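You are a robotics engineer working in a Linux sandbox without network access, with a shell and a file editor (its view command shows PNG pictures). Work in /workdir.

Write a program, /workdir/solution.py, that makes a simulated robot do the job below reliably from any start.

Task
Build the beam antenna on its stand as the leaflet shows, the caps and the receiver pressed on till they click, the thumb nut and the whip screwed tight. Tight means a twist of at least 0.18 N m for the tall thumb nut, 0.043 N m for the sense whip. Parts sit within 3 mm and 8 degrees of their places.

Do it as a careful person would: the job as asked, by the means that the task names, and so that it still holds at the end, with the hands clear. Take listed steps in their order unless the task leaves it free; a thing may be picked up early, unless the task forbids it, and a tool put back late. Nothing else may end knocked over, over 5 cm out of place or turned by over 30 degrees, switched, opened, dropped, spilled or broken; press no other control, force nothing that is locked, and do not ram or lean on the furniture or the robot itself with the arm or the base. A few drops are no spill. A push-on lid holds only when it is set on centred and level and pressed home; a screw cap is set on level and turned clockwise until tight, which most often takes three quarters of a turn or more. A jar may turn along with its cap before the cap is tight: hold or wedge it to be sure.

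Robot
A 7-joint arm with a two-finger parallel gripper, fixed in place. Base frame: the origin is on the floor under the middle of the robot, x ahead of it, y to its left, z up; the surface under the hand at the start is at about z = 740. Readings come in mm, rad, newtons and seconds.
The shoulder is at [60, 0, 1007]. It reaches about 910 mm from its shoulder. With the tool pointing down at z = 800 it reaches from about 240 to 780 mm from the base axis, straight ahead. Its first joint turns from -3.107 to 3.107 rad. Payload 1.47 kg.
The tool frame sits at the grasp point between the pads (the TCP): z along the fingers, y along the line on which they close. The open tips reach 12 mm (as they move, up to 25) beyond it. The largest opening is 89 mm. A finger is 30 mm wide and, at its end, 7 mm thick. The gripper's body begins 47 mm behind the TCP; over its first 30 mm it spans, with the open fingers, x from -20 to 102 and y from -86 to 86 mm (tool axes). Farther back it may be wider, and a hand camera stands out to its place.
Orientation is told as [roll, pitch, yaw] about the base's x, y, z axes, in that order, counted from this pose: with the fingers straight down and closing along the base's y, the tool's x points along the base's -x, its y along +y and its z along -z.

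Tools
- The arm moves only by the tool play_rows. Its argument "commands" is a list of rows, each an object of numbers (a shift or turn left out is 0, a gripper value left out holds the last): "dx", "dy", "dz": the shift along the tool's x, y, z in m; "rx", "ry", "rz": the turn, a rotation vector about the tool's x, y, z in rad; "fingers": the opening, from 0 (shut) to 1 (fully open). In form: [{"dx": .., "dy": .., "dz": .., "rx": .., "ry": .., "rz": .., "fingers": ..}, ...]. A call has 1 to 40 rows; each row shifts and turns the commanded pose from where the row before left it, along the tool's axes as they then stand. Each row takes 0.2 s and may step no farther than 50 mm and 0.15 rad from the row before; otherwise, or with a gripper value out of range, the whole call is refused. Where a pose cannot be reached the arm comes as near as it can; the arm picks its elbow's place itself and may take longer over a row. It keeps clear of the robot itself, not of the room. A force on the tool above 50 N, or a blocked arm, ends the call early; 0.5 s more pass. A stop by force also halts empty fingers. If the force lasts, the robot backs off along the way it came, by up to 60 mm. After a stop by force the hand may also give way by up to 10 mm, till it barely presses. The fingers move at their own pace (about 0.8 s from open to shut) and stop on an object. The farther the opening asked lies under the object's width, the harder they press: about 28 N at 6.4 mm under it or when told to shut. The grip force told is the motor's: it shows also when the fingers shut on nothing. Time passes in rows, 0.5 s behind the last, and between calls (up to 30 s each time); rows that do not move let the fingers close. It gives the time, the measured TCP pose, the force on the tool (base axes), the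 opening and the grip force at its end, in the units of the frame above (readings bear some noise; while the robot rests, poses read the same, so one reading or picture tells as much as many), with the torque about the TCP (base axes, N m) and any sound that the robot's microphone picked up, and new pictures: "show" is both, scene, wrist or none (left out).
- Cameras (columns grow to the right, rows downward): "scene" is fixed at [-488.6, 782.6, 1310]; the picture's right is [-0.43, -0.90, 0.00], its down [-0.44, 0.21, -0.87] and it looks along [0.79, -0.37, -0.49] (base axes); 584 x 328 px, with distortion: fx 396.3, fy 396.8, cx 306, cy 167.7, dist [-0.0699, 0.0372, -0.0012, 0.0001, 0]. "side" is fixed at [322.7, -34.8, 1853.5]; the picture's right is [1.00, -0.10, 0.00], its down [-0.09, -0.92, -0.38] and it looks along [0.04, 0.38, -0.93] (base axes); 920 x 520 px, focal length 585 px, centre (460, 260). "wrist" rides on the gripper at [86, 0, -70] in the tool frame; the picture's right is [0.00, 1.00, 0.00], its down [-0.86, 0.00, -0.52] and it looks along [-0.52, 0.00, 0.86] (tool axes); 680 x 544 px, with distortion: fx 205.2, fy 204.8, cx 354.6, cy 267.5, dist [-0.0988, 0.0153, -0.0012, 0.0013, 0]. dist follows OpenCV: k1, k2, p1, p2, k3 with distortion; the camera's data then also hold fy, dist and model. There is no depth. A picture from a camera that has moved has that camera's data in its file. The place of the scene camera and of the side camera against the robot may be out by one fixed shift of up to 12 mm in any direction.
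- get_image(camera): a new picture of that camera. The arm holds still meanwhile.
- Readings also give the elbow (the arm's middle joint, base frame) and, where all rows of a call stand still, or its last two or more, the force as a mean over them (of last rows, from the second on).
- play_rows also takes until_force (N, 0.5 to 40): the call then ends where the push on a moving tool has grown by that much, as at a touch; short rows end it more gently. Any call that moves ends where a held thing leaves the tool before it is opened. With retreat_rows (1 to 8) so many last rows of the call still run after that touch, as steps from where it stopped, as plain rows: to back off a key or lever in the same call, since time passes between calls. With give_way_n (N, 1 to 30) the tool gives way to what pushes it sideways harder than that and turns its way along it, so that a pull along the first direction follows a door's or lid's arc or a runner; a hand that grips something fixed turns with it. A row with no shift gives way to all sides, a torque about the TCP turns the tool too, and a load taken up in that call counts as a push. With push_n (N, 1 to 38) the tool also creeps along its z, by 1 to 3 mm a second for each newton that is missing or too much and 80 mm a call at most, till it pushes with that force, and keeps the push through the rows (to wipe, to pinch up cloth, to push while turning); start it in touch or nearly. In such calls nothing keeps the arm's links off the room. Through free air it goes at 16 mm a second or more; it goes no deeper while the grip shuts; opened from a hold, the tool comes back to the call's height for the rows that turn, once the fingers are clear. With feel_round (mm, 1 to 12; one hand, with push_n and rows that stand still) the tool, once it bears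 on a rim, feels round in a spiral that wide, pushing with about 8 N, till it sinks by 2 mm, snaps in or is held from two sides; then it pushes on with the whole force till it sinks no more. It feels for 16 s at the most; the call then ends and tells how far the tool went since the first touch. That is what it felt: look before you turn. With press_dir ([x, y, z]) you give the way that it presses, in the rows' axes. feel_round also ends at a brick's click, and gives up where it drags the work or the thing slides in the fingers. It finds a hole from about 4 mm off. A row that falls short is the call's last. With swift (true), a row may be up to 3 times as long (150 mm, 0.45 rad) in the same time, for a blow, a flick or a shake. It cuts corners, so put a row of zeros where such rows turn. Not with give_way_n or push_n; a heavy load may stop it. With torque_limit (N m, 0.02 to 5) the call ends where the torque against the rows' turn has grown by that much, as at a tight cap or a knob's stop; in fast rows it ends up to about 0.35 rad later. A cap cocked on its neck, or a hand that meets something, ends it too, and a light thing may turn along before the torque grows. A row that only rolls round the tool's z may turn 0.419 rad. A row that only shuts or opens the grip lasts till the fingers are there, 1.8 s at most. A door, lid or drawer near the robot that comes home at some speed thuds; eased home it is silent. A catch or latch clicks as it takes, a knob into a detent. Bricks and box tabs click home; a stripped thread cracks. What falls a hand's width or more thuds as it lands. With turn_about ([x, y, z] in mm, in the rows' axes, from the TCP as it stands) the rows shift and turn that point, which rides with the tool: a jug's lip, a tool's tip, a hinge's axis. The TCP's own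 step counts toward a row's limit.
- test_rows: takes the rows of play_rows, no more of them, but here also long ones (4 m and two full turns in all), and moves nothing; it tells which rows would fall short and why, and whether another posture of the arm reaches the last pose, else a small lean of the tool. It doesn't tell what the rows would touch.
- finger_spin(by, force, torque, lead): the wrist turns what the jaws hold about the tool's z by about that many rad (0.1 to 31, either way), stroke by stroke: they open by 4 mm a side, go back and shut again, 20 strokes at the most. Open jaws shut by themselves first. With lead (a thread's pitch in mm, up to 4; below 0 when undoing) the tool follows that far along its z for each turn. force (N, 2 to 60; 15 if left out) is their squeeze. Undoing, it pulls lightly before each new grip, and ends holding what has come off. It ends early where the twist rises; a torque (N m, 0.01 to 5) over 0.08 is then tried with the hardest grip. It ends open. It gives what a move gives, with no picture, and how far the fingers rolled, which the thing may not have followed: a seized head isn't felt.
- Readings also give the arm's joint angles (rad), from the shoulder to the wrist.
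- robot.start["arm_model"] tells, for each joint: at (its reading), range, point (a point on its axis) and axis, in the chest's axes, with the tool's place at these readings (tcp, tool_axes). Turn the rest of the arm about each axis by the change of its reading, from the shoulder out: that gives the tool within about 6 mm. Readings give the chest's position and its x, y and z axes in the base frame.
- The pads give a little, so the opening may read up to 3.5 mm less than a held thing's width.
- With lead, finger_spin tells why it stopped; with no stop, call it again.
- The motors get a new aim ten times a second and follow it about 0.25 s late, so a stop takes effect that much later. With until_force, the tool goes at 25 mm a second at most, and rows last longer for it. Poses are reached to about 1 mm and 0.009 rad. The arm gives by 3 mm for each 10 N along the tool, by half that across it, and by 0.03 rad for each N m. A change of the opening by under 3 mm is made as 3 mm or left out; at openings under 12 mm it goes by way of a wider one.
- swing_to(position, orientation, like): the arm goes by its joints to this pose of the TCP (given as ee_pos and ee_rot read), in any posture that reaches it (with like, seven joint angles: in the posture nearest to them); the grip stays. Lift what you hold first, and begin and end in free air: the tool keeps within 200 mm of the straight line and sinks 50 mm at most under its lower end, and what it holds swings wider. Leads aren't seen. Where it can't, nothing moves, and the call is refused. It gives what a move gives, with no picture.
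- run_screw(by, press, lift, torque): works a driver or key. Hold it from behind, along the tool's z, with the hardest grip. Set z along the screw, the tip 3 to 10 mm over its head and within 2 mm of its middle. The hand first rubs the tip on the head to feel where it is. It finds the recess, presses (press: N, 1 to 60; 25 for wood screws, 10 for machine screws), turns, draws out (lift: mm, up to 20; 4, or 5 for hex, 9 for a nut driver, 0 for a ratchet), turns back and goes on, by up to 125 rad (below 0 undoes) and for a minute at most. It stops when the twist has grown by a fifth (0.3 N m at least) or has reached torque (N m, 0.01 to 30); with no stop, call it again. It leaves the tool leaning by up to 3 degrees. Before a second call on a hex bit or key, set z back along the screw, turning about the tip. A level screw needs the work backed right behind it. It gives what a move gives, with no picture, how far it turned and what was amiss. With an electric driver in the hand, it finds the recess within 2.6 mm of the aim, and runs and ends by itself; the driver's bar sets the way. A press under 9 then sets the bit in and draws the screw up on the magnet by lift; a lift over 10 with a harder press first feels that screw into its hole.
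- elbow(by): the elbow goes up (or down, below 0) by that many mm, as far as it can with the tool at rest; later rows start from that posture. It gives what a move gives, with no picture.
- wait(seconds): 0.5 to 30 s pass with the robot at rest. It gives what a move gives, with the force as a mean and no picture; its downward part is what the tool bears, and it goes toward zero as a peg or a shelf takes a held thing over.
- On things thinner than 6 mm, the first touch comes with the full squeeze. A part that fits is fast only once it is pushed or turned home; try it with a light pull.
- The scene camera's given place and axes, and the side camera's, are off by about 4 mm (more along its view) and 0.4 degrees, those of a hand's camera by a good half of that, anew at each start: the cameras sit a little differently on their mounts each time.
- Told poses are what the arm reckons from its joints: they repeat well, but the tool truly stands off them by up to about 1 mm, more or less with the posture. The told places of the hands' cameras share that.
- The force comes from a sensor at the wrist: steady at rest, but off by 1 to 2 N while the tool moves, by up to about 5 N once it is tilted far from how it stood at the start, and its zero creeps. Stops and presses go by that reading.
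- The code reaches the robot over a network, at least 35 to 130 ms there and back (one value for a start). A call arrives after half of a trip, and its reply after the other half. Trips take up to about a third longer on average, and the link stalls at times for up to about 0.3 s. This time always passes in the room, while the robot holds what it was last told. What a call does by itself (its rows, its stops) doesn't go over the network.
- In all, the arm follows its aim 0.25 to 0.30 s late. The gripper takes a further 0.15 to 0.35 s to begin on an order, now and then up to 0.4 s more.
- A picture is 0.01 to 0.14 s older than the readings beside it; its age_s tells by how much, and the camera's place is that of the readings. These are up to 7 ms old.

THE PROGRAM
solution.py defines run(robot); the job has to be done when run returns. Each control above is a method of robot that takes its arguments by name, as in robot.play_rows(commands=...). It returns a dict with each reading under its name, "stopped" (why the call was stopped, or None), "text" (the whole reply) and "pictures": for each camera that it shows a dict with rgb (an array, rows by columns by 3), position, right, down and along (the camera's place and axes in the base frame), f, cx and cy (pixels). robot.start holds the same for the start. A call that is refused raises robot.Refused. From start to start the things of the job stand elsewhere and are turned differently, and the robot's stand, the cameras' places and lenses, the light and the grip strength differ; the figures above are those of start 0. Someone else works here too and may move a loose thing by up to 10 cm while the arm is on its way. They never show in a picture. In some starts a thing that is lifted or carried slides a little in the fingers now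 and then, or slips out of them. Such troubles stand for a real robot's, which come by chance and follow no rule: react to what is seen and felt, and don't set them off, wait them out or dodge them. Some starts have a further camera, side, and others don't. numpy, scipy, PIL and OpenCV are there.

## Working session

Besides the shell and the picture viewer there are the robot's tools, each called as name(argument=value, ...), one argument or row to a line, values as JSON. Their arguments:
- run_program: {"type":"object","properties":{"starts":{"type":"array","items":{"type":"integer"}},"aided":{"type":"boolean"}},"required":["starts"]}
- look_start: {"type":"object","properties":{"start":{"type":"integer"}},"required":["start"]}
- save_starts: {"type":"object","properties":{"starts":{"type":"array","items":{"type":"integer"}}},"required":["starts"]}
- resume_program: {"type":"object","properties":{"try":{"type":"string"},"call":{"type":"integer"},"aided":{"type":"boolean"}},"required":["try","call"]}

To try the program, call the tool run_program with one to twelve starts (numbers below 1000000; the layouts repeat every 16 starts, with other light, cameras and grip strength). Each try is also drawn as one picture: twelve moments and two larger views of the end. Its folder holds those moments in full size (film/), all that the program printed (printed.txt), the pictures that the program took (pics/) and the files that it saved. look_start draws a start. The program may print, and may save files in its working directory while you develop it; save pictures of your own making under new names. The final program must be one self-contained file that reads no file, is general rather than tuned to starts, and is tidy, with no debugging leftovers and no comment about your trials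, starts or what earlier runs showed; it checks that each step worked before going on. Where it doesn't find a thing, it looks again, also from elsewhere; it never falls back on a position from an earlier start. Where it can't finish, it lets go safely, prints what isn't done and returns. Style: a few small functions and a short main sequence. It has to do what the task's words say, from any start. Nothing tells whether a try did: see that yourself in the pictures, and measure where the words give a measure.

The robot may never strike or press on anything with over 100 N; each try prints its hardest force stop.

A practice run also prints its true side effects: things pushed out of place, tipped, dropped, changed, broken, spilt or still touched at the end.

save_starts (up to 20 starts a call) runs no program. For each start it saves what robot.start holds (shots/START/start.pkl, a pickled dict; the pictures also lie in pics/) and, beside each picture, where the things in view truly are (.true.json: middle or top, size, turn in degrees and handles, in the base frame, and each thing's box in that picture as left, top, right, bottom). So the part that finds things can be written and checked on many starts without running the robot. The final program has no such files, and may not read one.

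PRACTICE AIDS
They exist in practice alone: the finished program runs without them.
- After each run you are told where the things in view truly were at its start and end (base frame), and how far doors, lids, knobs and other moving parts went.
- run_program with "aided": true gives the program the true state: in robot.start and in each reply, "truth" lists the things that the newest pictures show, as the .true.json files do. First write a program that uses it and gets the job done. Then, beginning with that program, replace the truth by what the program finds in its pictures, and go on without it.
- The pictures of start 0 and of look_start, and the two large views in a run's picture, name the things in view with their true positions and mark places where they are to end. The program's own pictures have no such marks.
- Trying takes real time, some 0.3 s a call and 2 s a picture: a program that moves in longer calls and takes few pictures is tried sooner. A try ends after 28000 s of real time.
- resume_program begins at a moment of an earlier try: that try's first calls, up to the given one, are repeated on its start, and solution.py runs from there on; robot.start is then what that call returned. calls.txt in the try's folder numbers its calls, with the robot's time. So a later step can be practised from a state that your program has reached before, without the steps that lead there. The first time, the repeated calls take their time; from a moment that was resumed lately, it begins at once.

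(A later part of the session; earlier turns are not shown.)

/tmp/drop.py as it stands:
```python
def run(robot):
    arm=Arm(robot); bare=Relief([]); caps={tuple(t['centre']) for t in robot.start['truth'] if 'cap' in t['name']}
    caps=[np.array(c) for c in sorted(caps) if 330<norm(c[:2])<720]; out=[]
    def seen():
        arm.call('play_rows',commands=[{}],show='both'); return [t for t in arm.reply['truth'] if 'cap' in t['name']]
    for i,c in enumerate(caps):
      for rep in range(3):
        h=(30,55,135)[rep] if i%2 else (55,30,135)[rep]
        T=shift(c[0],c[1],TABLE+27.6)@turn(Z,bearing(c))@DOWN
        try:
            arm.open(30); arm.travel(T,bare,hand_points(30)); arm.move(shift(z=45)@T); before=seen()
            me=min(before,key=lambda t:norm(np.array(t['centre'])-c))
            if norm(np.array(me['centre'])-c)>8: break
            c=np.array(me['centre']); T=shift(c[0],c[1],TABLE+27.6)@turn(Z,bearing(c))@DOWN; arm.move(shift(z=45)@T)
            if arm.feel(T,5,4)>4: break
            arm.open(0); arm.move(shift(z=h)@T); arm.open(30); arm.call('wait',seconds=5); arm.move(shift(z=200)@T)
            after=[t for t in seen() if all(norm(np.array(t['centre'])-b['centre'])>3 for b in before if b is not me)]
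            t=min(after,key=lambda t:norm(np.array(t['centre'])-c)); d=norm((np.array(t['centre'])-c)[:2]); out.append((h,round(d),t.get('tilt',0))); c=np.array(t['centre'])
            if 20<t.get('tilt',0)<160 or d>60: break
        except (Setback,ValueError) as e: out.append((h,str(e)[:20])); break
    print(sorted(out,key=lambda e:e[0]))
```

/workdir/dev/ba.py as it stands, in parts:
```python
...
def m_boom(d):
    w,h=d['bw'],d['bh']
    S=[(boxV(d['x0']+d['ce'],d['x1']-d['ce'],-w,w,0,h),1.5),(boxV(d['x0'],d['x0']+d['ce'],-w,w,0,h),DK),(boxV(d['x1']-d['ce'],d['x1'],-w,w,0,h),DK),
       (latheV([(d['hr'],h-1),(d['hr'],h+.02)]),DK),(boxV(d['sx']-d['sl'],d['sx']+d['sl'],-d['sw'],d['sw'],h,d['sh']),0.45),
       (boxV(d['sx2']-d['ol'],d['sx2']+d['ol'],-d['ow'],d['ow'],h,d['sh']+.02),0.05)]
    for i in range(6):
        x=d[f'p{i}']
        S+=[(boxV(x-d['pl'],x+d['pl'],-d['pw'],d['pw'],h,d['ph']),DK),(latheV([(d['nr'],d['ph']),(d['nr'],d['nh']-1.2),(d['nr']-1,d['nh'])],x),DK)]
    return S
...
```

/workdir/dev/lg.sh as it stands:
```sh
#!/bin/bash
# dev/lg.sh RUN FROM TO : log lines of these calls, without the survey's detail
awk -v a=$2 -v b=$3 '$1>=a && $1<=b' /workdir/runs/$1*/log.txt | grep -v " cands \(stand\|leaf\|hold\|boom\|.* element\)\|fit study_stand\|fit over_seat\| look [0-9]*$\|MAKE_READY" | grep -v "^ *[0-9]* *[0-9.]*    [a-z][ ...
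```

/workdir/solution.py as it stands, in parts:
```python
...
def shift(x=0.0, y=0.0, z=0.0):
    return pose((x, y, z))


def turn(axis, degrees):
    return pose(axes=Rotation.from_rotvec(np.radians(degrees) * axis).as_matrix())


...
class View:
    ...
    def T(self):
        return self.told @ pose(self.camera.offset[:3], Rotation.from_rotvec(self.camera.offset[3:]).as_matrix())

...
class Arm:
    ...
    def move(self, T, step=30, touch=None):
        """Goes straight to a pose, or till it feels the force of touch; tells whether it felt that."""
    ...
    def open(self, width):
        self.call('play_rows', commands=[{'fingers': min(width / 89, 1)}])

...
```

run_program(
  starts=[1,9,11],
  aided=true,
)

```text
start 1: the program ran to its end; ended at 189 s after 114 calls; force stops 0; side effects: none; picture: runs/049_start1/film.png
truly, at the start (base frame, mm): antenna boom middle [343.0, 107.0, 759.0], turned -91.0 degrees; blue antenna element middle [508.0, -281.0, 747.0], turned -180.0 degrees; red antenna element middle [277.0, -250.0, 747.0], turned 170.0 degrees; orange antenna element middle [388.0, -24.0, 747.0], turned -1.0 degrees; yellow antenna element middle [593.0, -312.0, 747.0], turned -140.0 degrees; green antenna element middle [549.0, -103.0, 747.0], turned -63.0 degrees; purple antenna element middle [390.0, -250.0, 747.0], turned -18.0 degrees; tall thumb nut middle [423.0, 131.0, 751.0], turned -83.0 degrees; push cap middle [516.0, 228.0, 747.0], turned 87.0 degrees; push cap middle [285.0, 91.0, 747.0], turned -78.0 degrees; push cap middle [390.0, 280.0, 747.0], turned -149.0 degrees; push cap middle [525.0, 296.0, 747.0], turned 83.0 degrees; push cap middle [448.0, 282.0, 747.0], turned -142.0 degrees;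 push cap middle [726.0, 323.0, 747.0], turned -9.0 degrees; signal receiver middle [483.0, 519.0, 756.0], turned 52.0 degrees; sense whip middle [303.0, 363.0, 747.0], turned 159.0 degrees
truly, at the end (base frame, mm): antenna boom middle [343.0, 107.0, 759.0], turned -91.0 degrees; blue antenna element middle [508.0, -281.0, 747.0], turned -180.0 degrees; red antenna element middle [277.0, -250.0, 747.0], turned 170.0 degrees; orange antenna element middle [388.0, -24.0, 747.0], turned -1.0 degrees; yellow antenna element middle [593.0, -312.0, 747.0], turned -140.0 degrees; green antenna element middle [549.0, -103.0, 747.0], turned -63.0 degrees; purple antenna element middle [390.0, -250.0, 747.0], turned -18.0 degrees; tall thumb nut middle [423.0, 131.0, 751.0], turned -83.0 degrees; push cap middle [515.0, 228.0, 747.0], turned 121.0 degrees; push cap middle [285.0, 91.0, 747.0], turned -78.0 degrees; push cap middle [390.0, 280.0, 747.0], turned -160.0 degrees; push cap middle [526.0, 297.0, 747.0], turned 81.0 degrees; push cap middle [463.0, 367.0, 747.0], turned -159.0 degrees; push cap middle [726.0, 323.0, 747.0], turned -9.0 degrees; signal receiver middle [483.0, 519.0, 756.0], turned 52.0 degrees; sense whip middle [303.0, 363.0, 747.0], turned 159.0 degrees
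[(30, 1, 0), (30, 0, 0), (30, 2, 0), (55, 0, 0), (55, 0, 0), (55, 0, 0), (135, 1, 0), (135, 1, 0), (135, 1, 0)]

start 9: the program ran to its end; ended at 354 s after 218 calls; force stops 0; side effects: none; picture: runs/049_start9/film.png
truly, at the start (base frame, mm): antenna boom middle [303.0, 205.0, 759.0], turned 145.0 degrees; blue antenna element middle [716.0, 45.0, 747.0], turned 53.0 degrees; red antenna element middle [549.0, -65.0, 747.0], turned 45.0 degrees; orange antenna element middle [831.0, 171.0, 747.0], turned -174.0 degrees; yellow antenna element middle [683.0, 3.0, 747.0], turned 47.0 degrees; green antenna element middle [649.0, 253.0, 747.0], turned -10.0 degrees; purple antenna element middle [626.0, -56.0, 747.0], turned 45.0 degrees; tall thumb nut middle [143.0, 487.0, 751.0], turned 163.0 degrees; push cap middle [60.0, 542.0, 747.0], turned 130.0 degrees; push cap middle [114.0, 415.0, 747.0], turned 114.0 degrees; push cap middle [45.0, 621.0, 747.0], turned 29.0 degrees; push cap middle [398.0, 410.0, 747.0], turned 31.0 degrees; push cap middle [326.0, 353.0, 747.0], turned 153.0 degrees; push cap middle [357.0, 594.0, 747.0], turned 37.0 degrees; signal receiver middle [45.0, 476.0, 756.0], turned 173.0 degrees; sense whip middle [213.0, 420.0, 747.0], turned 89.0 degrees
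truly, at the end (base frame, mm): antenna boom middle [303.0, 205.0, 759.0], turned 145.0 degrees; blue antenna element middle [716.0, 45.0, 747.0], turned 53.0 degrees; red antenna element middle [549.0, -65.0, 747.0], turned 45.0 degrees; orange antenna element middle [831.0, 171.0, 747.0], turned -174.0 degrees; yellow antenna element middle [683.0, 3.0, 747.0], turned 47.0 degrees; green antenna element middle [649.0, 253.0, 747.0], turned -10.0 degrees; purple antenna element middle [626.0, -56.0, 747.0], turned 45.0 degrees; tall thumb nut middle [143.0, 487.0, 751.0], turned 163.0 degrees; push cap middle [60.0, 542.0, 747.0], turned 138.0 degrees; push cap middle [130.0, 395.0, 748.0], turned -96.0 degrees; push cap middle [45.0, 621.0, 747.0], turned 34.0 degrees; push cap middle [397.0, 410.0, 747.0], turned 30.0 degrees; push cap middle [324.0, 329.0, 750.0], turned -130.0 degrees; push cap middle [357.0, 592.0, 747.0], turned 62.0 degrees; signal receiver middle [45.0, 476.0, 756.0], turned 173.0 degrees; sense whip middle [213.0, 420.0, 747.0], turned 89.0 degrees
[(30, 1, 0), (30, 0, 0), (30, 0, 0), (30, 10, 0), (30, 1, 0), (30, 1, 0), (55, 1, 0), (55, 0, 0), (55, 0, 0), (55, 33, 180), (55, 1, 0), (55, 0, 0), (135, 0, 0), (135, 0, 0), (135, 26, 90), (135, 7, 134), (135, 1, 0), (135, 0, 0)]

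start 11: the program ran to its end; ended at 294 s after 181 calls; force stops 0; side effects: none; picture: runs/049_start11/film.png
truly, at the start (base frame, mm): antenna boom middle [371.0, 16.0, 759.0], turned -87.0 degrees; blue antenna element middle [547.0, -297.0, 747.0], turned 30.0 degrees; red antenna element middle [303.0, -263.0, 747.0], turned -7.0 degrees; orange antenna element middle [664.0, -346.0, 747.0], turned -11.0 degrees; yellow antenna element middle [436.0, -344.0, 747.0], turned -14.0 degrees; green antenna element middle [473.0, -122.0, 747.0], turned 136.0 degrees; purple antenna element middle [367.0, -298.0, 747.0], turned 0.0 degrees; tall thumb nut middle [296.0, 349.0, 751.0], turned 179.0 degrees; push cap middle [311.0, 175.0, 747.0], turned 41.0 degrees; push cap middle [452.0, 263.0, 747.0], turned 116.0 degrees; push cap middle [529.0, 164.0, 747.0], turned -71.0 degrees; push cap middle [500.0, 567.0, 747.0], turned 20.0 degrees; push cap middle [373.0, 398.0, 747.0], turned -95.0 degrees; push cap middle [423.0, 155.0, 747.0], turned 75.0 degrees; signal receiver middle [639.0, 280.0, 756.0], turned -62.0 degrees; sense whip middle [435.0, 322.0, 747.0], turned 41.0 degrees
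truly, at the end (base frame, mm): antenna boom middle [371.0, 16.0, 759.0], turned -87.0 degrees; blue antenna element middle [547.0, -297.0, 747.0], turned 30.0 degrees; red antenna element middle [303.0, -263.0, 747.0], turned -7.0 degrees; orange antenna element middle [664.0, -346.0, 747.0], turned -11.0 degrees; yellow antenna element middle [436.0, -344.0, 747.0], turned -14.0 degrees; green antenna element middle [473.0, -122.0, 747.0], turned 136.0 degrees; purple antenna element middle [367.0, -298.0, 747.0], turned 0.0 degrees; tall thumb nut middle [296.0, 349.0, 751.0], turned 179.0 degrees; push cap middle [309.0, 175.0, 747.0], turned 18.0 degrees; push cap middle [451.0, 265.0, 747.0], turned 125.0 degrees; push cap middle [529.0, 164.0, 747.0], turned -48.0 degrees; push cap middle [500.0, 567.0, 747.0], turned 20.0 degrees; push cap middle [373.0, 397.0, 747.0], turned -100.0 degrees; push cap middle [422.0, 155.0, 747.0], turned 72.0 degrees; signal receiver middle [639.0, 280.0, 756.0], turned -62.0 degrees; sense whip middle [435.0, 322.0, 747.0], turned 41.0 degrees
[(30, 1, 0), (30, 1, 0), (30, 0, 0), (30, 1, 0), (30, 0, 0), (55, 0, 0), (55, 0, 0), (55, 1, 0), (55, 1, 0), (55, 1, 0), (135, 1, 0), (135, 0, 0), (135, 0, 0), (135, 1, 0), (135, 1, 0)]
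```

```bash
cd /workdir; python3 - <<'E'
s=open('/tmp/drop.py').read()
s=s.replace("h=(30,55,135)[rep] if i%2 else (55,30,135)[rep]","h=(45,135)[(i+rep)%2]").replace("range(3)","range(6)")
s=s.replace("arm.move(shift(z=h)@T); arm.open(30)","arm.move(shift(z=h)@T); arm.move(shift(z=h)@T@shift(z=20)@turn(Y,(15,25,35)[(i+rep)%3])@shift(z=-20)); arm.open(30)")
s=s.replace("330<norm(c[:2])<720","330<norm(c[:2])<760").replace("d>60","d>150")
open('/tmp/drop2.py','w').write(s)
E
cat src/*.py > solution.py; cat /tmp/drop2.py >> solution.py
```

```text
(no output)
```

run_program(
  starts=[4,9,10],
  aided=true,
)

```text
start 4: the program ran to its end; ended at 159 s after 92 calls; force stops 0; side effects: none; picture: runs/050_start4/film.png
truly, at the start (base frame, mm): antenna boom middle [393.0, 53.0, 759.0], turned 95.0 degrees; blue antenna element middle [533.0, -124.0, 747.0], turned 142.0 degrees; red antenna element middle [301.0, -432.0, 747.0], turned 26.0 degrees; orange antenna element middle [699.0, -268.0, 747.0], turned -80.0 degrees; yellow antenna element middle [435.0, -320.0, 747.0], turned -15.0 degrees; green antenna element middle [526.0, -340.0, 747.0], turned 16.0 degrees; purple antenna element middle [321.0, -121.0, 747.0], turned -7.0 degrees; tall thumb nut middle [325.0, 157.0, 751.0], turned -63.0 degrees; push cap middle [294.0, 495.0, 747.0], turned -42.0 degrees; push cap middle [317.0, -8.0, 747.0], turned -73.0 degrees; push cap middle [522.0, 184.0, 747.0], turned -22.0 degrees; push cap middle [441.0, 311.0, 747.0], turned -2.0 degrees; push cap middle [569.0, 188.0, 747.0], turned 37.0 degrees; push cap middle [294.0, 315.0, 747.0], turned 172.0 degrees; signal receiver middle [510.0, 275.0, 756.0], turned -123.0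 degrees; sense whip middle [508.0, 529.0, 747.0], turned 40.0 degrees
truly, at the end (base frame, mm): antenna boom middle [393.0, 53.0, 759.0], turned 95.0 degrees; blue antenna element middle [533.0, -124.0, 747.0], turned 142.0 degrees; red antenna element middle [301.0, -432.0, 747.0], turned 26.0 degrees; orange antenna element middle [699.0, -268.0, 747.0], turned -80.0 degrees; yellow antenna element middle [435.0, -320.0, 747.0], turned -15.0 degrees; green antenna element middle [526.0, -340.0, 747.0], turned 16.0 degrees; purple antenna element middle [321.0, -121.0, 747.0], turned -7.0 degrees; tall thumb nut middle [325.0, 157.0, 751.0], turned -63.0 degrees; push cap middle [305.0, 536.0, 748.0], turned 120.0 degrees; push cap middle [317.0, -8.0, 747.0], turned -73.0 degrees; push cap middle [632.0, 196.0, 748.0], turned 96.0 degrees; push cap middle [447.0, 460.0, 747.0], turned -179.0 degrees; push cap middle [647.0, 251.0, 748.0], turned 167.0 degrees; push cap middle [437.0, 438.0, 748.0], turned 111.0 degrees; signal receiver middle [510.0, 275.0, 756.0], turned -123.0 degrees; sense whip middle [508.0, 529.0, 747.0], turned 40.0 degrees
[(45, 73, 0), (45, 62, 0), (45, 100, 90), (135, 114, 90), (135, 42, 90), (135, 68, 90), (135, 111, 90)]

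start 9: the program ran to its end; ended at 185 s after 111 calls; force stops 0; side effects: none; picture: runs/050_start9/film.png
truly, at the start (base frame, mm): antenna boom middle [303.0, 205.0, 759.0], turned 145.0 degrees; blue antenna element middle [716.0, 45.0, 747.0], turned 53.0 degrees; red antenna element middle [549.0, -65.0, 747.0], turned 45.0 degrees; orange antenna element middle [831.0, 171.0, 747.0], turned -174.0 degrees; yellow antenna element middle [683.0, 3.0, 747.0], turned 47.0 degrees; green antenna element middle [649.0, 253.0, 747.0], turned -10.0 degrees; purple antenna element middle [626.0, -56.0, 747.0], turned 45.0 degrees; tall thumb nut middle [143.0, 487.0, 751.0], turned 163.0 degrees; push cap middle [60.0, 542.0, 747.0], turned 130.0 degrees; push cap middle [114.0, 415.0, 747.0], turned 114.0 degrees; push cap middle [45.0, 621.0, 747.0], turned 29.0 degrees; push cap middle [398.0, 410.0, 747.0], turned 31.0 degrees; push cap middle [326.0, 353.0, 747.0], turned 153.0 degrees; push cap middle [357.0, 594.0, 747.0], turned 37.0 degrees; signal receiver middle [45.0, 476.0, 756.0], turned 173.0 degrees; sense whip middle [213.0, 420.0, 747.0], turned 89.0 degrees
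truly, at the end (base frame, mm): antenna boom middle [303.0, 205.0, 759.0], turned 145.0 degrees; blue antenna element middle [716.0, 45.0, 747.0], turned 53.0 degrees; red antenna element middle [549.0, -65.0, 747.0], turned 45.0 degrees; orange antenna element middle [831.0, 171.0, 747.0], turned -174.0 degrees; yellow antenna element middle [683.0, 3.0, 747.0], turned 47.0 degrees; green antenna element middle [649.0, 253.0, 747.0], turned -10.0 degrees; purple antenna element middle [626.0, -56.0, 747.0], turned 45.0 degrees; tall thumb nut middle [143.0, 487.0, 751.0], turned 163.0 degrees; push cap middle [-25.0, 532.0, 748.0], turned -141.0 degrees; push cap middle [185.0, 386.0, 748.0], turned -91.0 degrees; push cap middle [106.0, 667.0, 748.0], turned -111.0 degrees; push cap middle [453.0, 427.0, 747.0], turned 46.0 degrees; push cap middle [464.0, 472.0, 748.0], turned 128.0 degrees; push cap middle [421.0, 608.0, 748.0], turned -81.0 degrees; signal receiver middle [45.0, 476.0, 756.0], turned 173.0 degrees; sense whip middle [215.0, 424.0, 747.0], turned 4.0 degrees
[(45, 47, 180), (45, 43, 180), (45, 11, 90), (45, 66, 90), (135, 45, 90), (135, 86, 90), (135, 45, 0), (135, 182, 90)]

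start 10: the program ran to its end; ended at 162 s after 92 calls; force stops 0; side effects: none; picture: runs/050_start10/film.png
truly, at the start (base frame, mm): antenna boom middle [362.0, 195.0, 759.0], turned 100.0 degrees; blue antenna element middle [582.0, 18.0, 747.0], turned 76.0 degrees; red antenna element middle [464.0, 110.0, 747.0], turned 179.0 degrees; orange antenna element middle [761.0, -121.0, 747.0], turned 51.0 degrees; yellow antenna element middle [505.0, -185.0, 747.0], turned 15.0 degrees; green antenna element middle [610.0, -106.0, 747.0], turned 4.0 degrees; purple antenna element middle [419.0, -135.0, 747.0], turned 9.0 degrees; tall thumb nut middle [487.0, 606.0, 751.0], turned -99.0 degrees; push cap middle [598.0, 367.0, 747.0], turned 91.0 degrees; push cap middle [349.0, 633.0, 747.0], turned -57.0 degrees; push cap middle [361.0, 545.0, 747.0], turned 27.0 degrees; push cap middle [465.0, 293.0, 747.0], turned -17.0 degrees; push cap middle [583.0, 448.0, 747.0], turned 89.0 degrees; push cap middle [698.0, 361.0, 747.0], turned 131.0 degrees; signal receiver middle [648.0, 396.0, 756.0], turned 91.0 degrees; sense whip middle [566.0, 307.0, 747.0], turned -76.0 degrees
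truly, at the end (base frame, mm): antenna boom middle [362.0, 195.0, 759.0], turned 100.0 degrees; blue antenna element middle [582.0, 18.0, 747.0], turned 76.0 degrees; red antenna element middle [464.0, 110.0, 747.0], turned 179.0 degrees; orange antenna element middle [761.0, -121.0, 747.0], turned 51.0 degrees; yellow antenna element middle [505.0, -185.0, 747.0], turned 15.0 degrees; green antenna element middle [610.0, -106.0, 747.0], turned 4.0 degrees; purple antenna element middle [419.0, -135.0, 747.0], turned 9.0 degrees; tall thumb nut middle [487.0, 606.0, 751.0], turned -99.0 degrees; push cap middle [602.0, 417.0, 748.0], turned 83.0 degrees; push cap middle [346.0, 795.0, 747.0], turned -77.0 degrees; push cap middle [356.0, 648.0, 748.0], turned 73.0 degrees; push cap middle [525.0, 270.0, 748.0], turned 31.0 degrees; push cap middle [679.0, 494.0, 748.0], turned 147.0 degrees; push cap middle [698.0, 361.0, 747.0], turned 131.0 degrees; signal receiver middle [648.0, 396.0, 756.0], turned 91.0 degrees; sense whip middle [570.0, 308.0, 747.0], turned 4.0 degrees
[(45, 5, 0), (45, 61, 0), (45, 50, 90), (135, 159, 0), (135, 103, 90), (135, 53, 90), (135, 106, 90)]
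```

```bash
cd /workdir; dev/lg.sh 048_start98 286 301 | cut -c1-150 | grep -v ' \. \|cands\|propped'; echo; dev/lg.sh 048_start99 505 518 | cut -c1-150 | grep -v ' \. \|cands\|propped'; echo; dev/lg.sh 048_start100 162 176 | cut -c1-170
```

```text
286 RELEASE
288 INSPECT red element[522.5 37.2 806.0] y-89.7 t0.2
289 fit inspect stand 0.63 [522.9 -60.3 740.1] y-89.6 t0.1 moved [-0.16 -0.32  0.08] turned 0.1 
289 fit inspect red element 0.78 [522.5 36.6 805.7] y-89.7 t0.1 moved [ 0.13 -0.22 -0.25] turned 0.1 
289 MOUNT_NEXT orange element
289 GRASP orange element[610.2 -177.0 739.8] y150.0 t0.4
293 LOCATE orange element[610.2 -177.0 739.8] y150.0 t0.4
294 search orange element 0.01 [620.6 -179.9 739.9] y156.6 t0.4 moved [10.33 -2.93  0.  ]
294 STUDY orange element[620.6 -179.9 739.9] y156.6 t0.4
294 LOOK_CLOSELY
301 search orange element 0.56 [522.9 -211.4 739.9] y150.2 t0.2 moved [-0.06 -0.02 -0.07]
301 search orange element 0.41 [529.8 -214.7 748.3] y-106.3 t90.2 moved [-0.65  0.76 -2.24]
301 search orange element 0.55 [522.5 -211.2 740.1] y-29.7 t3.5 moved [-0.07 -0.   -0.1 ]
301 SETBACK there is no way to take the orange element
301 LET_GO
301 SURVEY
301 LOOK_ROUND

510 RELEASE
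512 INSPECT cap[416.3 394.3 820.0] y-44.7 t0.1
513 fit inspect stand 0.64 [447.8 363.6 739.9] y-44.6 t0.1 moved [ 0.21  0.27 -0.08] turned 0.1 
513 fit inspect cap 0.39 [416.1 394.5 819.7] y-44.6 t0.3 moved [-0.25  0.17 -0.29] turned 0.4 
513 MOUNT_NEXT cap
513 GRASP cap[180.0 518.0 740.0] y60.0 t0.0
517 LOCATE cap[180.0 518.0 740.0] y60.0 t0.0
518 search cap 0.86 [178.2 514.8 740.0] y60.0 t0.0 moved [-1.83 -3.16  0.  ]
518 SETBACK there is no way to take the cap
518 LET_GO

162 . play_ n1 look [469.3 230.8 780.3] y120.3 t52.6 F [-0.4 -0.5  0.7] o 15.6 27.9
162 fit carry cap 0.51 [458.3 250.0 764.6] y-149.8 t0.2 moved [ 0.41 -0.49  0.21] turned 0.2 
163 . play_ n8 F3 [469.4 230.6 767.0] y120.3 t52.6 F [-0.3 -0.4  1. ] o 15.6 27.5 stopped in row 8: the force on the tool changed by as much as was aske
163 RELEASE
164 . play_ n1 o30 [469.4 230.6 767.0] y120.3 t52.6 F [-0.3 -0.3  0.8] o 29.7 0.1
165 . play_ n2 [468.8 230.2 811.5] y120.2 t52.5 F [-0.6 -0.5  0.7] o 29.7 0.1
165 RESTAGE blue element[533.4 -123.2 739.9] y142.4 t0.3
165 GRASP blue element[533.4 -123.2 739.9] y142.4 t0.3
166 . play_ n4 [469.0 231.1 902.0] y120.3 t52.5 F [-0.5 -0.3  0.2] o 29.7 0.1
167 . play_ n1 o36 [469.1 231.1 902.0] y120.3 t52.5 F [-0.2 -0.5  0.7] o 35.7 0.0
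168 . swing [533.2 -123.6 899.8] y52.5 t0.1 F [-0.5 -0.3  0.3] o 35.7 0.0 [-0.23  0.14 -0.02  2.08  0.    0.93 -1.17]
169 . play_ n3 [533.3 -123.2 812.9] y52.6 t0.1 F [-0.7 -0.4  0.7] o 35.7 0.0
169 LOCATE blue element[533.4 -123.2 739.9] y142.4 t0.3
170 . play_ n1 look [533.0 -123.2 812.8] y52.6 t0.1 F [-0.7 -0.2  0.4] o 35.7 0.1
170 search blue element 0.74 [533.2 -123.5 739.9] y142.2 t0.3 moved [-0.2  -0.36 -0.02]
171 . play_ n1 [533.0 -123.2 812.8] y52.1 t0.1 F [-0.6 -0.3  0.1] o 35.7 0.1
172 . play_ n9 F4 [533.5 -123.6 767.5] y52.1 t0.1 F [-0.8 -0.2  0.5] o 35.7 0.1
173 . play_ n1 o0 [533.4 -123.6 767.4] y52.1 t0.1 F [-0.6 -0.3  0.5] o 0.0 22.4
174 . play_ n1 o36 [533.4 -123.6 767.4] y52.1 t0.1 F [-0.6 -0.3  0.7] o 36.0 0.0
174 SETBACK the fingers missed the blue element
174 LET_GO
175 . play_ n5 [532.7 -123.3 899.1] y52.1 t0.1 F [-0.5 -0.2  0.2] o 36.0 0.1
175 SURVEY
175 LOOK_ROUND
176 . play_ n1 o89 [533.1 -123.6 899.5] y52.1 t0.2 F [-0.5 -0.3  0.4] o 88.5 0.0
```

```bash
cd /workdir && ls src bak dev && cat src/4_arm.py
```

```text
bak:
ctx10
solution_clean_v1.py
solution_clean_v3.py
src_ctx5_start
src_ctx7_start
src_ctx8_start
src_ctx9_start
src_v2

dev:
all.py
ba.py
ba1.pkl
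ba2.pkl
base.py
build.sh
cam.py
dbg.py
dbglib.py
e1.py
e10.py
e11.py
e12.py
e13.py
e14.py
e15.py
e16.py
e17.py
e18.py
e2.py
e20.py
e3.py
e4.py
e5.py
e6.py
e7.py
e8.py
e9.py
env.py
fitv.py
ik.py
inhand.py
kin.py
lastlooks.py
lg.sh
mont.py
res.py
see.py
stress.py
sub.py
summ.py
t_close.py
t_drop.py
t_end.py
t_find.py
t_ins.py
t_noway.py
t_plan.py
t_prop.py
x.py

src:
1_shapes.py
2_kit.py
3_vision.py
4_arm.py
5_plan.py
6_job.py
# ---------------------------------------------------------------- moving

CARRY = TABLE + 135                         # how high the hand and its load travel
STRIDE = 80                                 # a load is swung only so far at a time, which keeps it slow
DOWN = turn(X, 180)                         # fingers down, camera ahead


@lru_cache
def hand_points(opening):
    boxes = hand_boxes(opening)
    return np.vstack([cloud(boxes[:6], 5), cloud(boxes[6:], 12)])


def lifted(T, points):
    """The pose raised so that the points it carries clear the carrying height."""
    return shift(z=max(0, CARRY - apply(T, points)[:, 2].min())) @ T


class Relief:
    """How high the things stand over each 2 mm cell of the table."""

    def __init__(self, things):
        self.cells = grid((350, 100), 800, 2, TABLE)
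        self.heights = {0: np.float32(self.cells[..., 2])}
        for thing in things:
            corners = apply(thing.T, thing.corners)
            v, u = self.index(corners)
            window = np.s_[v.min():v.max() + 1, u.min():u.max() + 1]
            self.heights[0][window] = np.maximum(self.heights[0][window], from_above([thing], self.cells[window])[0])

    def index(self, points):
        u, v = np.clip(((points - self.cells[0, 0])[:, :2] / 2).round().astype(int), 0, len(self.cells) - 1).T
        return v, u

    def clearance(self, points, margin):
        """How high the lowest of the points is over all that lies within the margin around it."""
        if margin not in self.heights:
            self.heights[margin] = cv2.dilate(self.heights[0], np.ones((margin + 1, margin + 1), np.uint8))
        return (points[:, 2] - self.heights[margin][self.index(points)]).min()

    def top(self, points, margin):
        """How high over the table anything stands within the margin around the points."""
        return -self.clearance(points * [1, 1, 0] + TABLE * Z, margin)


class Linkage:
    """The arm's joints: where they put the tool, and how they reach a pose."""
    UPPER, FORE, CRANK, TOOL = 297.67, 351.16, 76, 246.8      # link lengths
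    UPPER_BEND, ELBOW_BEND = 0.1773, 0.3998                   # angles built into the links
    LEG = (1.1,) * 6 + (2.3,)                                 # how far each joint may turn in one swing

    def __init__(self, start):
        model, chest = start['arm_model'], pose(start['chest position'], np.transpose(start['chest axes']))
        self.at, (self.low, self.high) = np.array(model['at']), np.transpose(model['range'])
        self.pivots, self.axes = apply(chest, model['point']), model['axis'] @ chest[:3, :3].T
        self.tool = chest @ pose(model['tcp'], np.transpose(model['tool_axes']))

    def place(self, q):
        """The tool's pose and points along the forearm and wrist, for the given joint angles."""
        T, pivots = np.eye(4), []
        for pivot, axis, angle in zip(self.pivots, self.axes, np.degrees(q - self.at)):
            pivots.append(apply(T, pivot))
            T = T @ pose(pivot) @ turn(axis, angle) @ pose(-pivot)
        return T @ self.tool, np.vstack([np.linspace(pivots[3], pivots[4], 6), pivots[6]])

    def solve(self, T, q7):
        """Joint angles, elbow up, for each roll of the tool; they hold where the returned misfit is zero."""
        R, crank = T[:3, :3], np.outer(np.cos(q7), T[:3, 0]) - np.outer(np.sin(q7), T[:3, 1])
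        wrist, hinge = T[:3, 3] - self.TOOL * R[:, 2] - self.CRANK * crank - self.pivots[0], np.cross(crank, R[:, 2])
        cosine = ((wrist ** 2).sum(1) - self.UPPER ** 2 - self.FORE ** 2) / (2 * self.UPPER * self.FORE)
        q1, bend = np.arctan2(wrist[:, 1], wrist[:, 0]), np.arccos(np.clip(cosine, -1, 1))
        q2 = (np.arctan2(norm(wrist[:, :2], axis=1), wrist[:, 2]) - self.UPPER_BEND
              - np.arctan2(self.FORE * np.sin(bend), self.UPPER + self.FORE * np.cos(bend)))
        q4 = bend + self.ELBOW_BEND
        fore = np.c_[np.sin(q2 + q4) * np.cos(q1), np.sin(q2 + q4) * np.sin(q1), np.cos(q2 + q4)]
        side = np.c_[-np.sin(q1), np.cos(q1), 0 * q1]
        q5 = np.arctan2((np.cross(side, hinge) * fore).sum(1), (side * hinge).sum(1))
        q6 = np.arctan2((np.cross(fore, R[:, 2]) * hinge).sum(1), fore @ R[:, 2])
        return np.c_[q1, q2, 0 * q1, q4, q5, q6, q7], (hinge * fore).sum(1)

    def postures(self, T, spare):
        """The joint angles that reach a pose; with spare, only those that keep well off the limits."""
        rolls, room = np.linspace(-3, 3, 61), 0.04 + 0.08 * spare
        misfit = self.solve(T, rolls)[1]
        i = np.nonzero(misfit[:-1] * misfit[1:] <= 0)[0]
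        q = self.solve(T, rolls[i] + 0.1 * misfit[i] / (misfit[i] - misfit[i + 1] + 1e-12))[0]
        return q[((q > self.low + room) & (q < self.high - room)).all(1) & (q[:, 3] > self.ELBOW_BEND + 2 * room)]

    def clearance(self, q, relief, points):
        """How far the arm and the points that ride on its tool stay over the things."""
        T, forearm = self.place(q)
        return min(relief.clearance(apply(T, points), 20), relief.clearance(forearm, 50) - 55)

    def posture(self, T, relief, points, spare=True):
        """The strain and angles of the easiest posture from which the tool can come straight down to a pose."""
        def strain(low, top):
            return 0.06 * top[6] ** 2 + 0.1 * top[4] ** 2 + max(-top[5], 0) + 0.15 / (low[3] - self.ELBOW_BEND) ** 2

        options = [(strain(q, top), top)
                   for q in self.postures(T, spare) if relief.clearance(self.place(q)[1], 50) > 72 + 16 * spare
                   for top in self.postures(lifted(T, points), spare)
                   if abs(top - q).max() < 1.1 - 0.3 * spare and self.clearance(top, relief, points) > 10 + 10 * spare]
        return min(options, key=lambda option: option[0], default=(np.inf, None))

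    def legs(self, a, b, stride):
        """Postures from one to another, one swing apart; in each the tool goes no farther than the stride."""
        way = [self.place(q)[0] for q in np.linspace(a, b, 6)]
        count = max((abs(b - a) / self.LEG).max(), sum(map(apart, way, way[1:])) / stride)
        return list(np.linspace(a, b, int(np.ceil(count - 1e-3)) + 1)[1:])

    def route(self, start, end, relief, points, stride):
        """Postures to pass through, with the shoulder raised on the way as far as it takes to clear all things."""
        for lifts in sorted(product((0, 0.25, 0.5), repeat=2), key=sum):
            stops = [start, start - lifts[0] * np.eye(7)[1], end - lifts[1] * np.eye(7)[1], end]
            stretches = list(zip(stops, stops[1:]))
            if all(self.clearance(q, relief, points) > 5 for a, b in stretches for q in np.linspace(a, b, 16)[1:]):
                return [q for a, b in stretches for q in self.legs(a, b, stride)][:-1] + [end]
        raise Setback('there is no clear way for the arm')


class Arm:
    """The robot, with the pose it was last sent to (aim) and the pose it reads (T)."""

    def __init__(self, robot):
        self.robot, self.linkage, self.camera = robot, Linkage(robot.start), Camera()
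        self.reply, self.T = robot.start, tool_pose(robot.start)
        self.aim = self.T

    def call(self, control, **arguments):
        try:
            self.reply = getattr(self.robot, control)(**arguments)
        except self.robot.Refused as refusal:
            raise Refusal(str(refusal))
        self.T = tool_pose(self.reply)
        stop = self.reply['stopped']
        if stop and 'asked' not in stop:
            self.aim = self.T
            raise Setback(stop)

    def told(self, words):
        return words in self.reply['text']

    def follow(self, poses, **options):
        steps = [np.r_[(inv(A) @ B)[:3, 3] / 1000, twist(A, B)] for A, B in zip([self.aim, *poses], poses)]
        rows = [dict(zip(('dx', 'dy', 'dz', 'rx', 'ry', 'rz'), step.tolist())) for step in steps]
        self.call('play_rows', commands=rows, **options)

    def move(self, T, step=30, touch=None):
        """Goes straight to a pose, or till it feels the force of touch; tells whether it felt that."""
        way, spin = T[:3, 3] - self.aim[:3, 3], twist(self.aim, T)
        n = int(np.clip(np.ceil(max(norm(way) / step, norm(spin) / 0.1)), 1, 40))
        poses = [pose(way * i / n) @ self.aim @ pose(axes=Rotation.from_rotvec(spin * i / n).as_matrix())
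                 for i in range(1, n + 1)]
        self.follow(poses, **({'until_force': touch} if touch else {}))
        felt = bool(self.reply['stopped'])
        self.aim = pose(way * ((self.T - T)[:3, 3] @ way) / (way @ way)) @ T if felt else T
        return felt

    def feel(self, T, step, touch):
        """Goes to a pose by touch, trying on once if it is stopped well short; tells how far short it stays."""
        if self.move(T, step, touch) and apart(self.aim, T) > 5:
            self.move(T, 2, touch)
        return apart(self.aim, T)

    def swing(self, T, posture):
        """Goes to a pose by the joints; where the robot finds no way by itself, it is led along by rows."""
        angles = Rotation.from_matrix(T[:3, :3] * [-1, 1, -1]).as_euler('xyz')
        try:
            self.call('swing_to', position=T[:3, 3].tolist(), orientation=angles.tolist(), like=posture.tolist())
        except Refusal:
            passed = np.linspace(self.reply['joint angles'], posture, 40)[1:]
            self.follow([self.linkage.place(q)[0] for q in passed] + [T])
        self.aim = T

    def rise(self, points):
        if apart(lifted(self.aim, points), self.aim) > 1:
            self.move(lifted(self.aim, points))

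    def travel(self, T, relief, points):
        """Goes up to the carrying height, and along at that height till it is over a pose."""
        self.rise(points)
        end = self.linkage.posture(T, relief, points, spare=False)[1]
        if end is None:
            raise Setback('a place is out of reach')
        stride = STRIDE if self.reply['finger_force'] > 8 else np.inf
        for q in self.linkage.route(np.array(self.reply['joint angles']), end, relief, points, stride):
            self.swing(lifted(T, points) if q is end else self.linkage.place(q)[0], q)

    def open(self, width):
        self.call('play_rows', commands=[{'fingers': min(width / 89, 1)}])

    def holds(self, width):
        return -3.5 < self.reply['opening'] - width < 2.5 and self.reply['finger_force'] > 8

    def look(self):
        self.call('play_rows', commands=[{}], show='wrist')
        return View(self.camera, self.reply)
```

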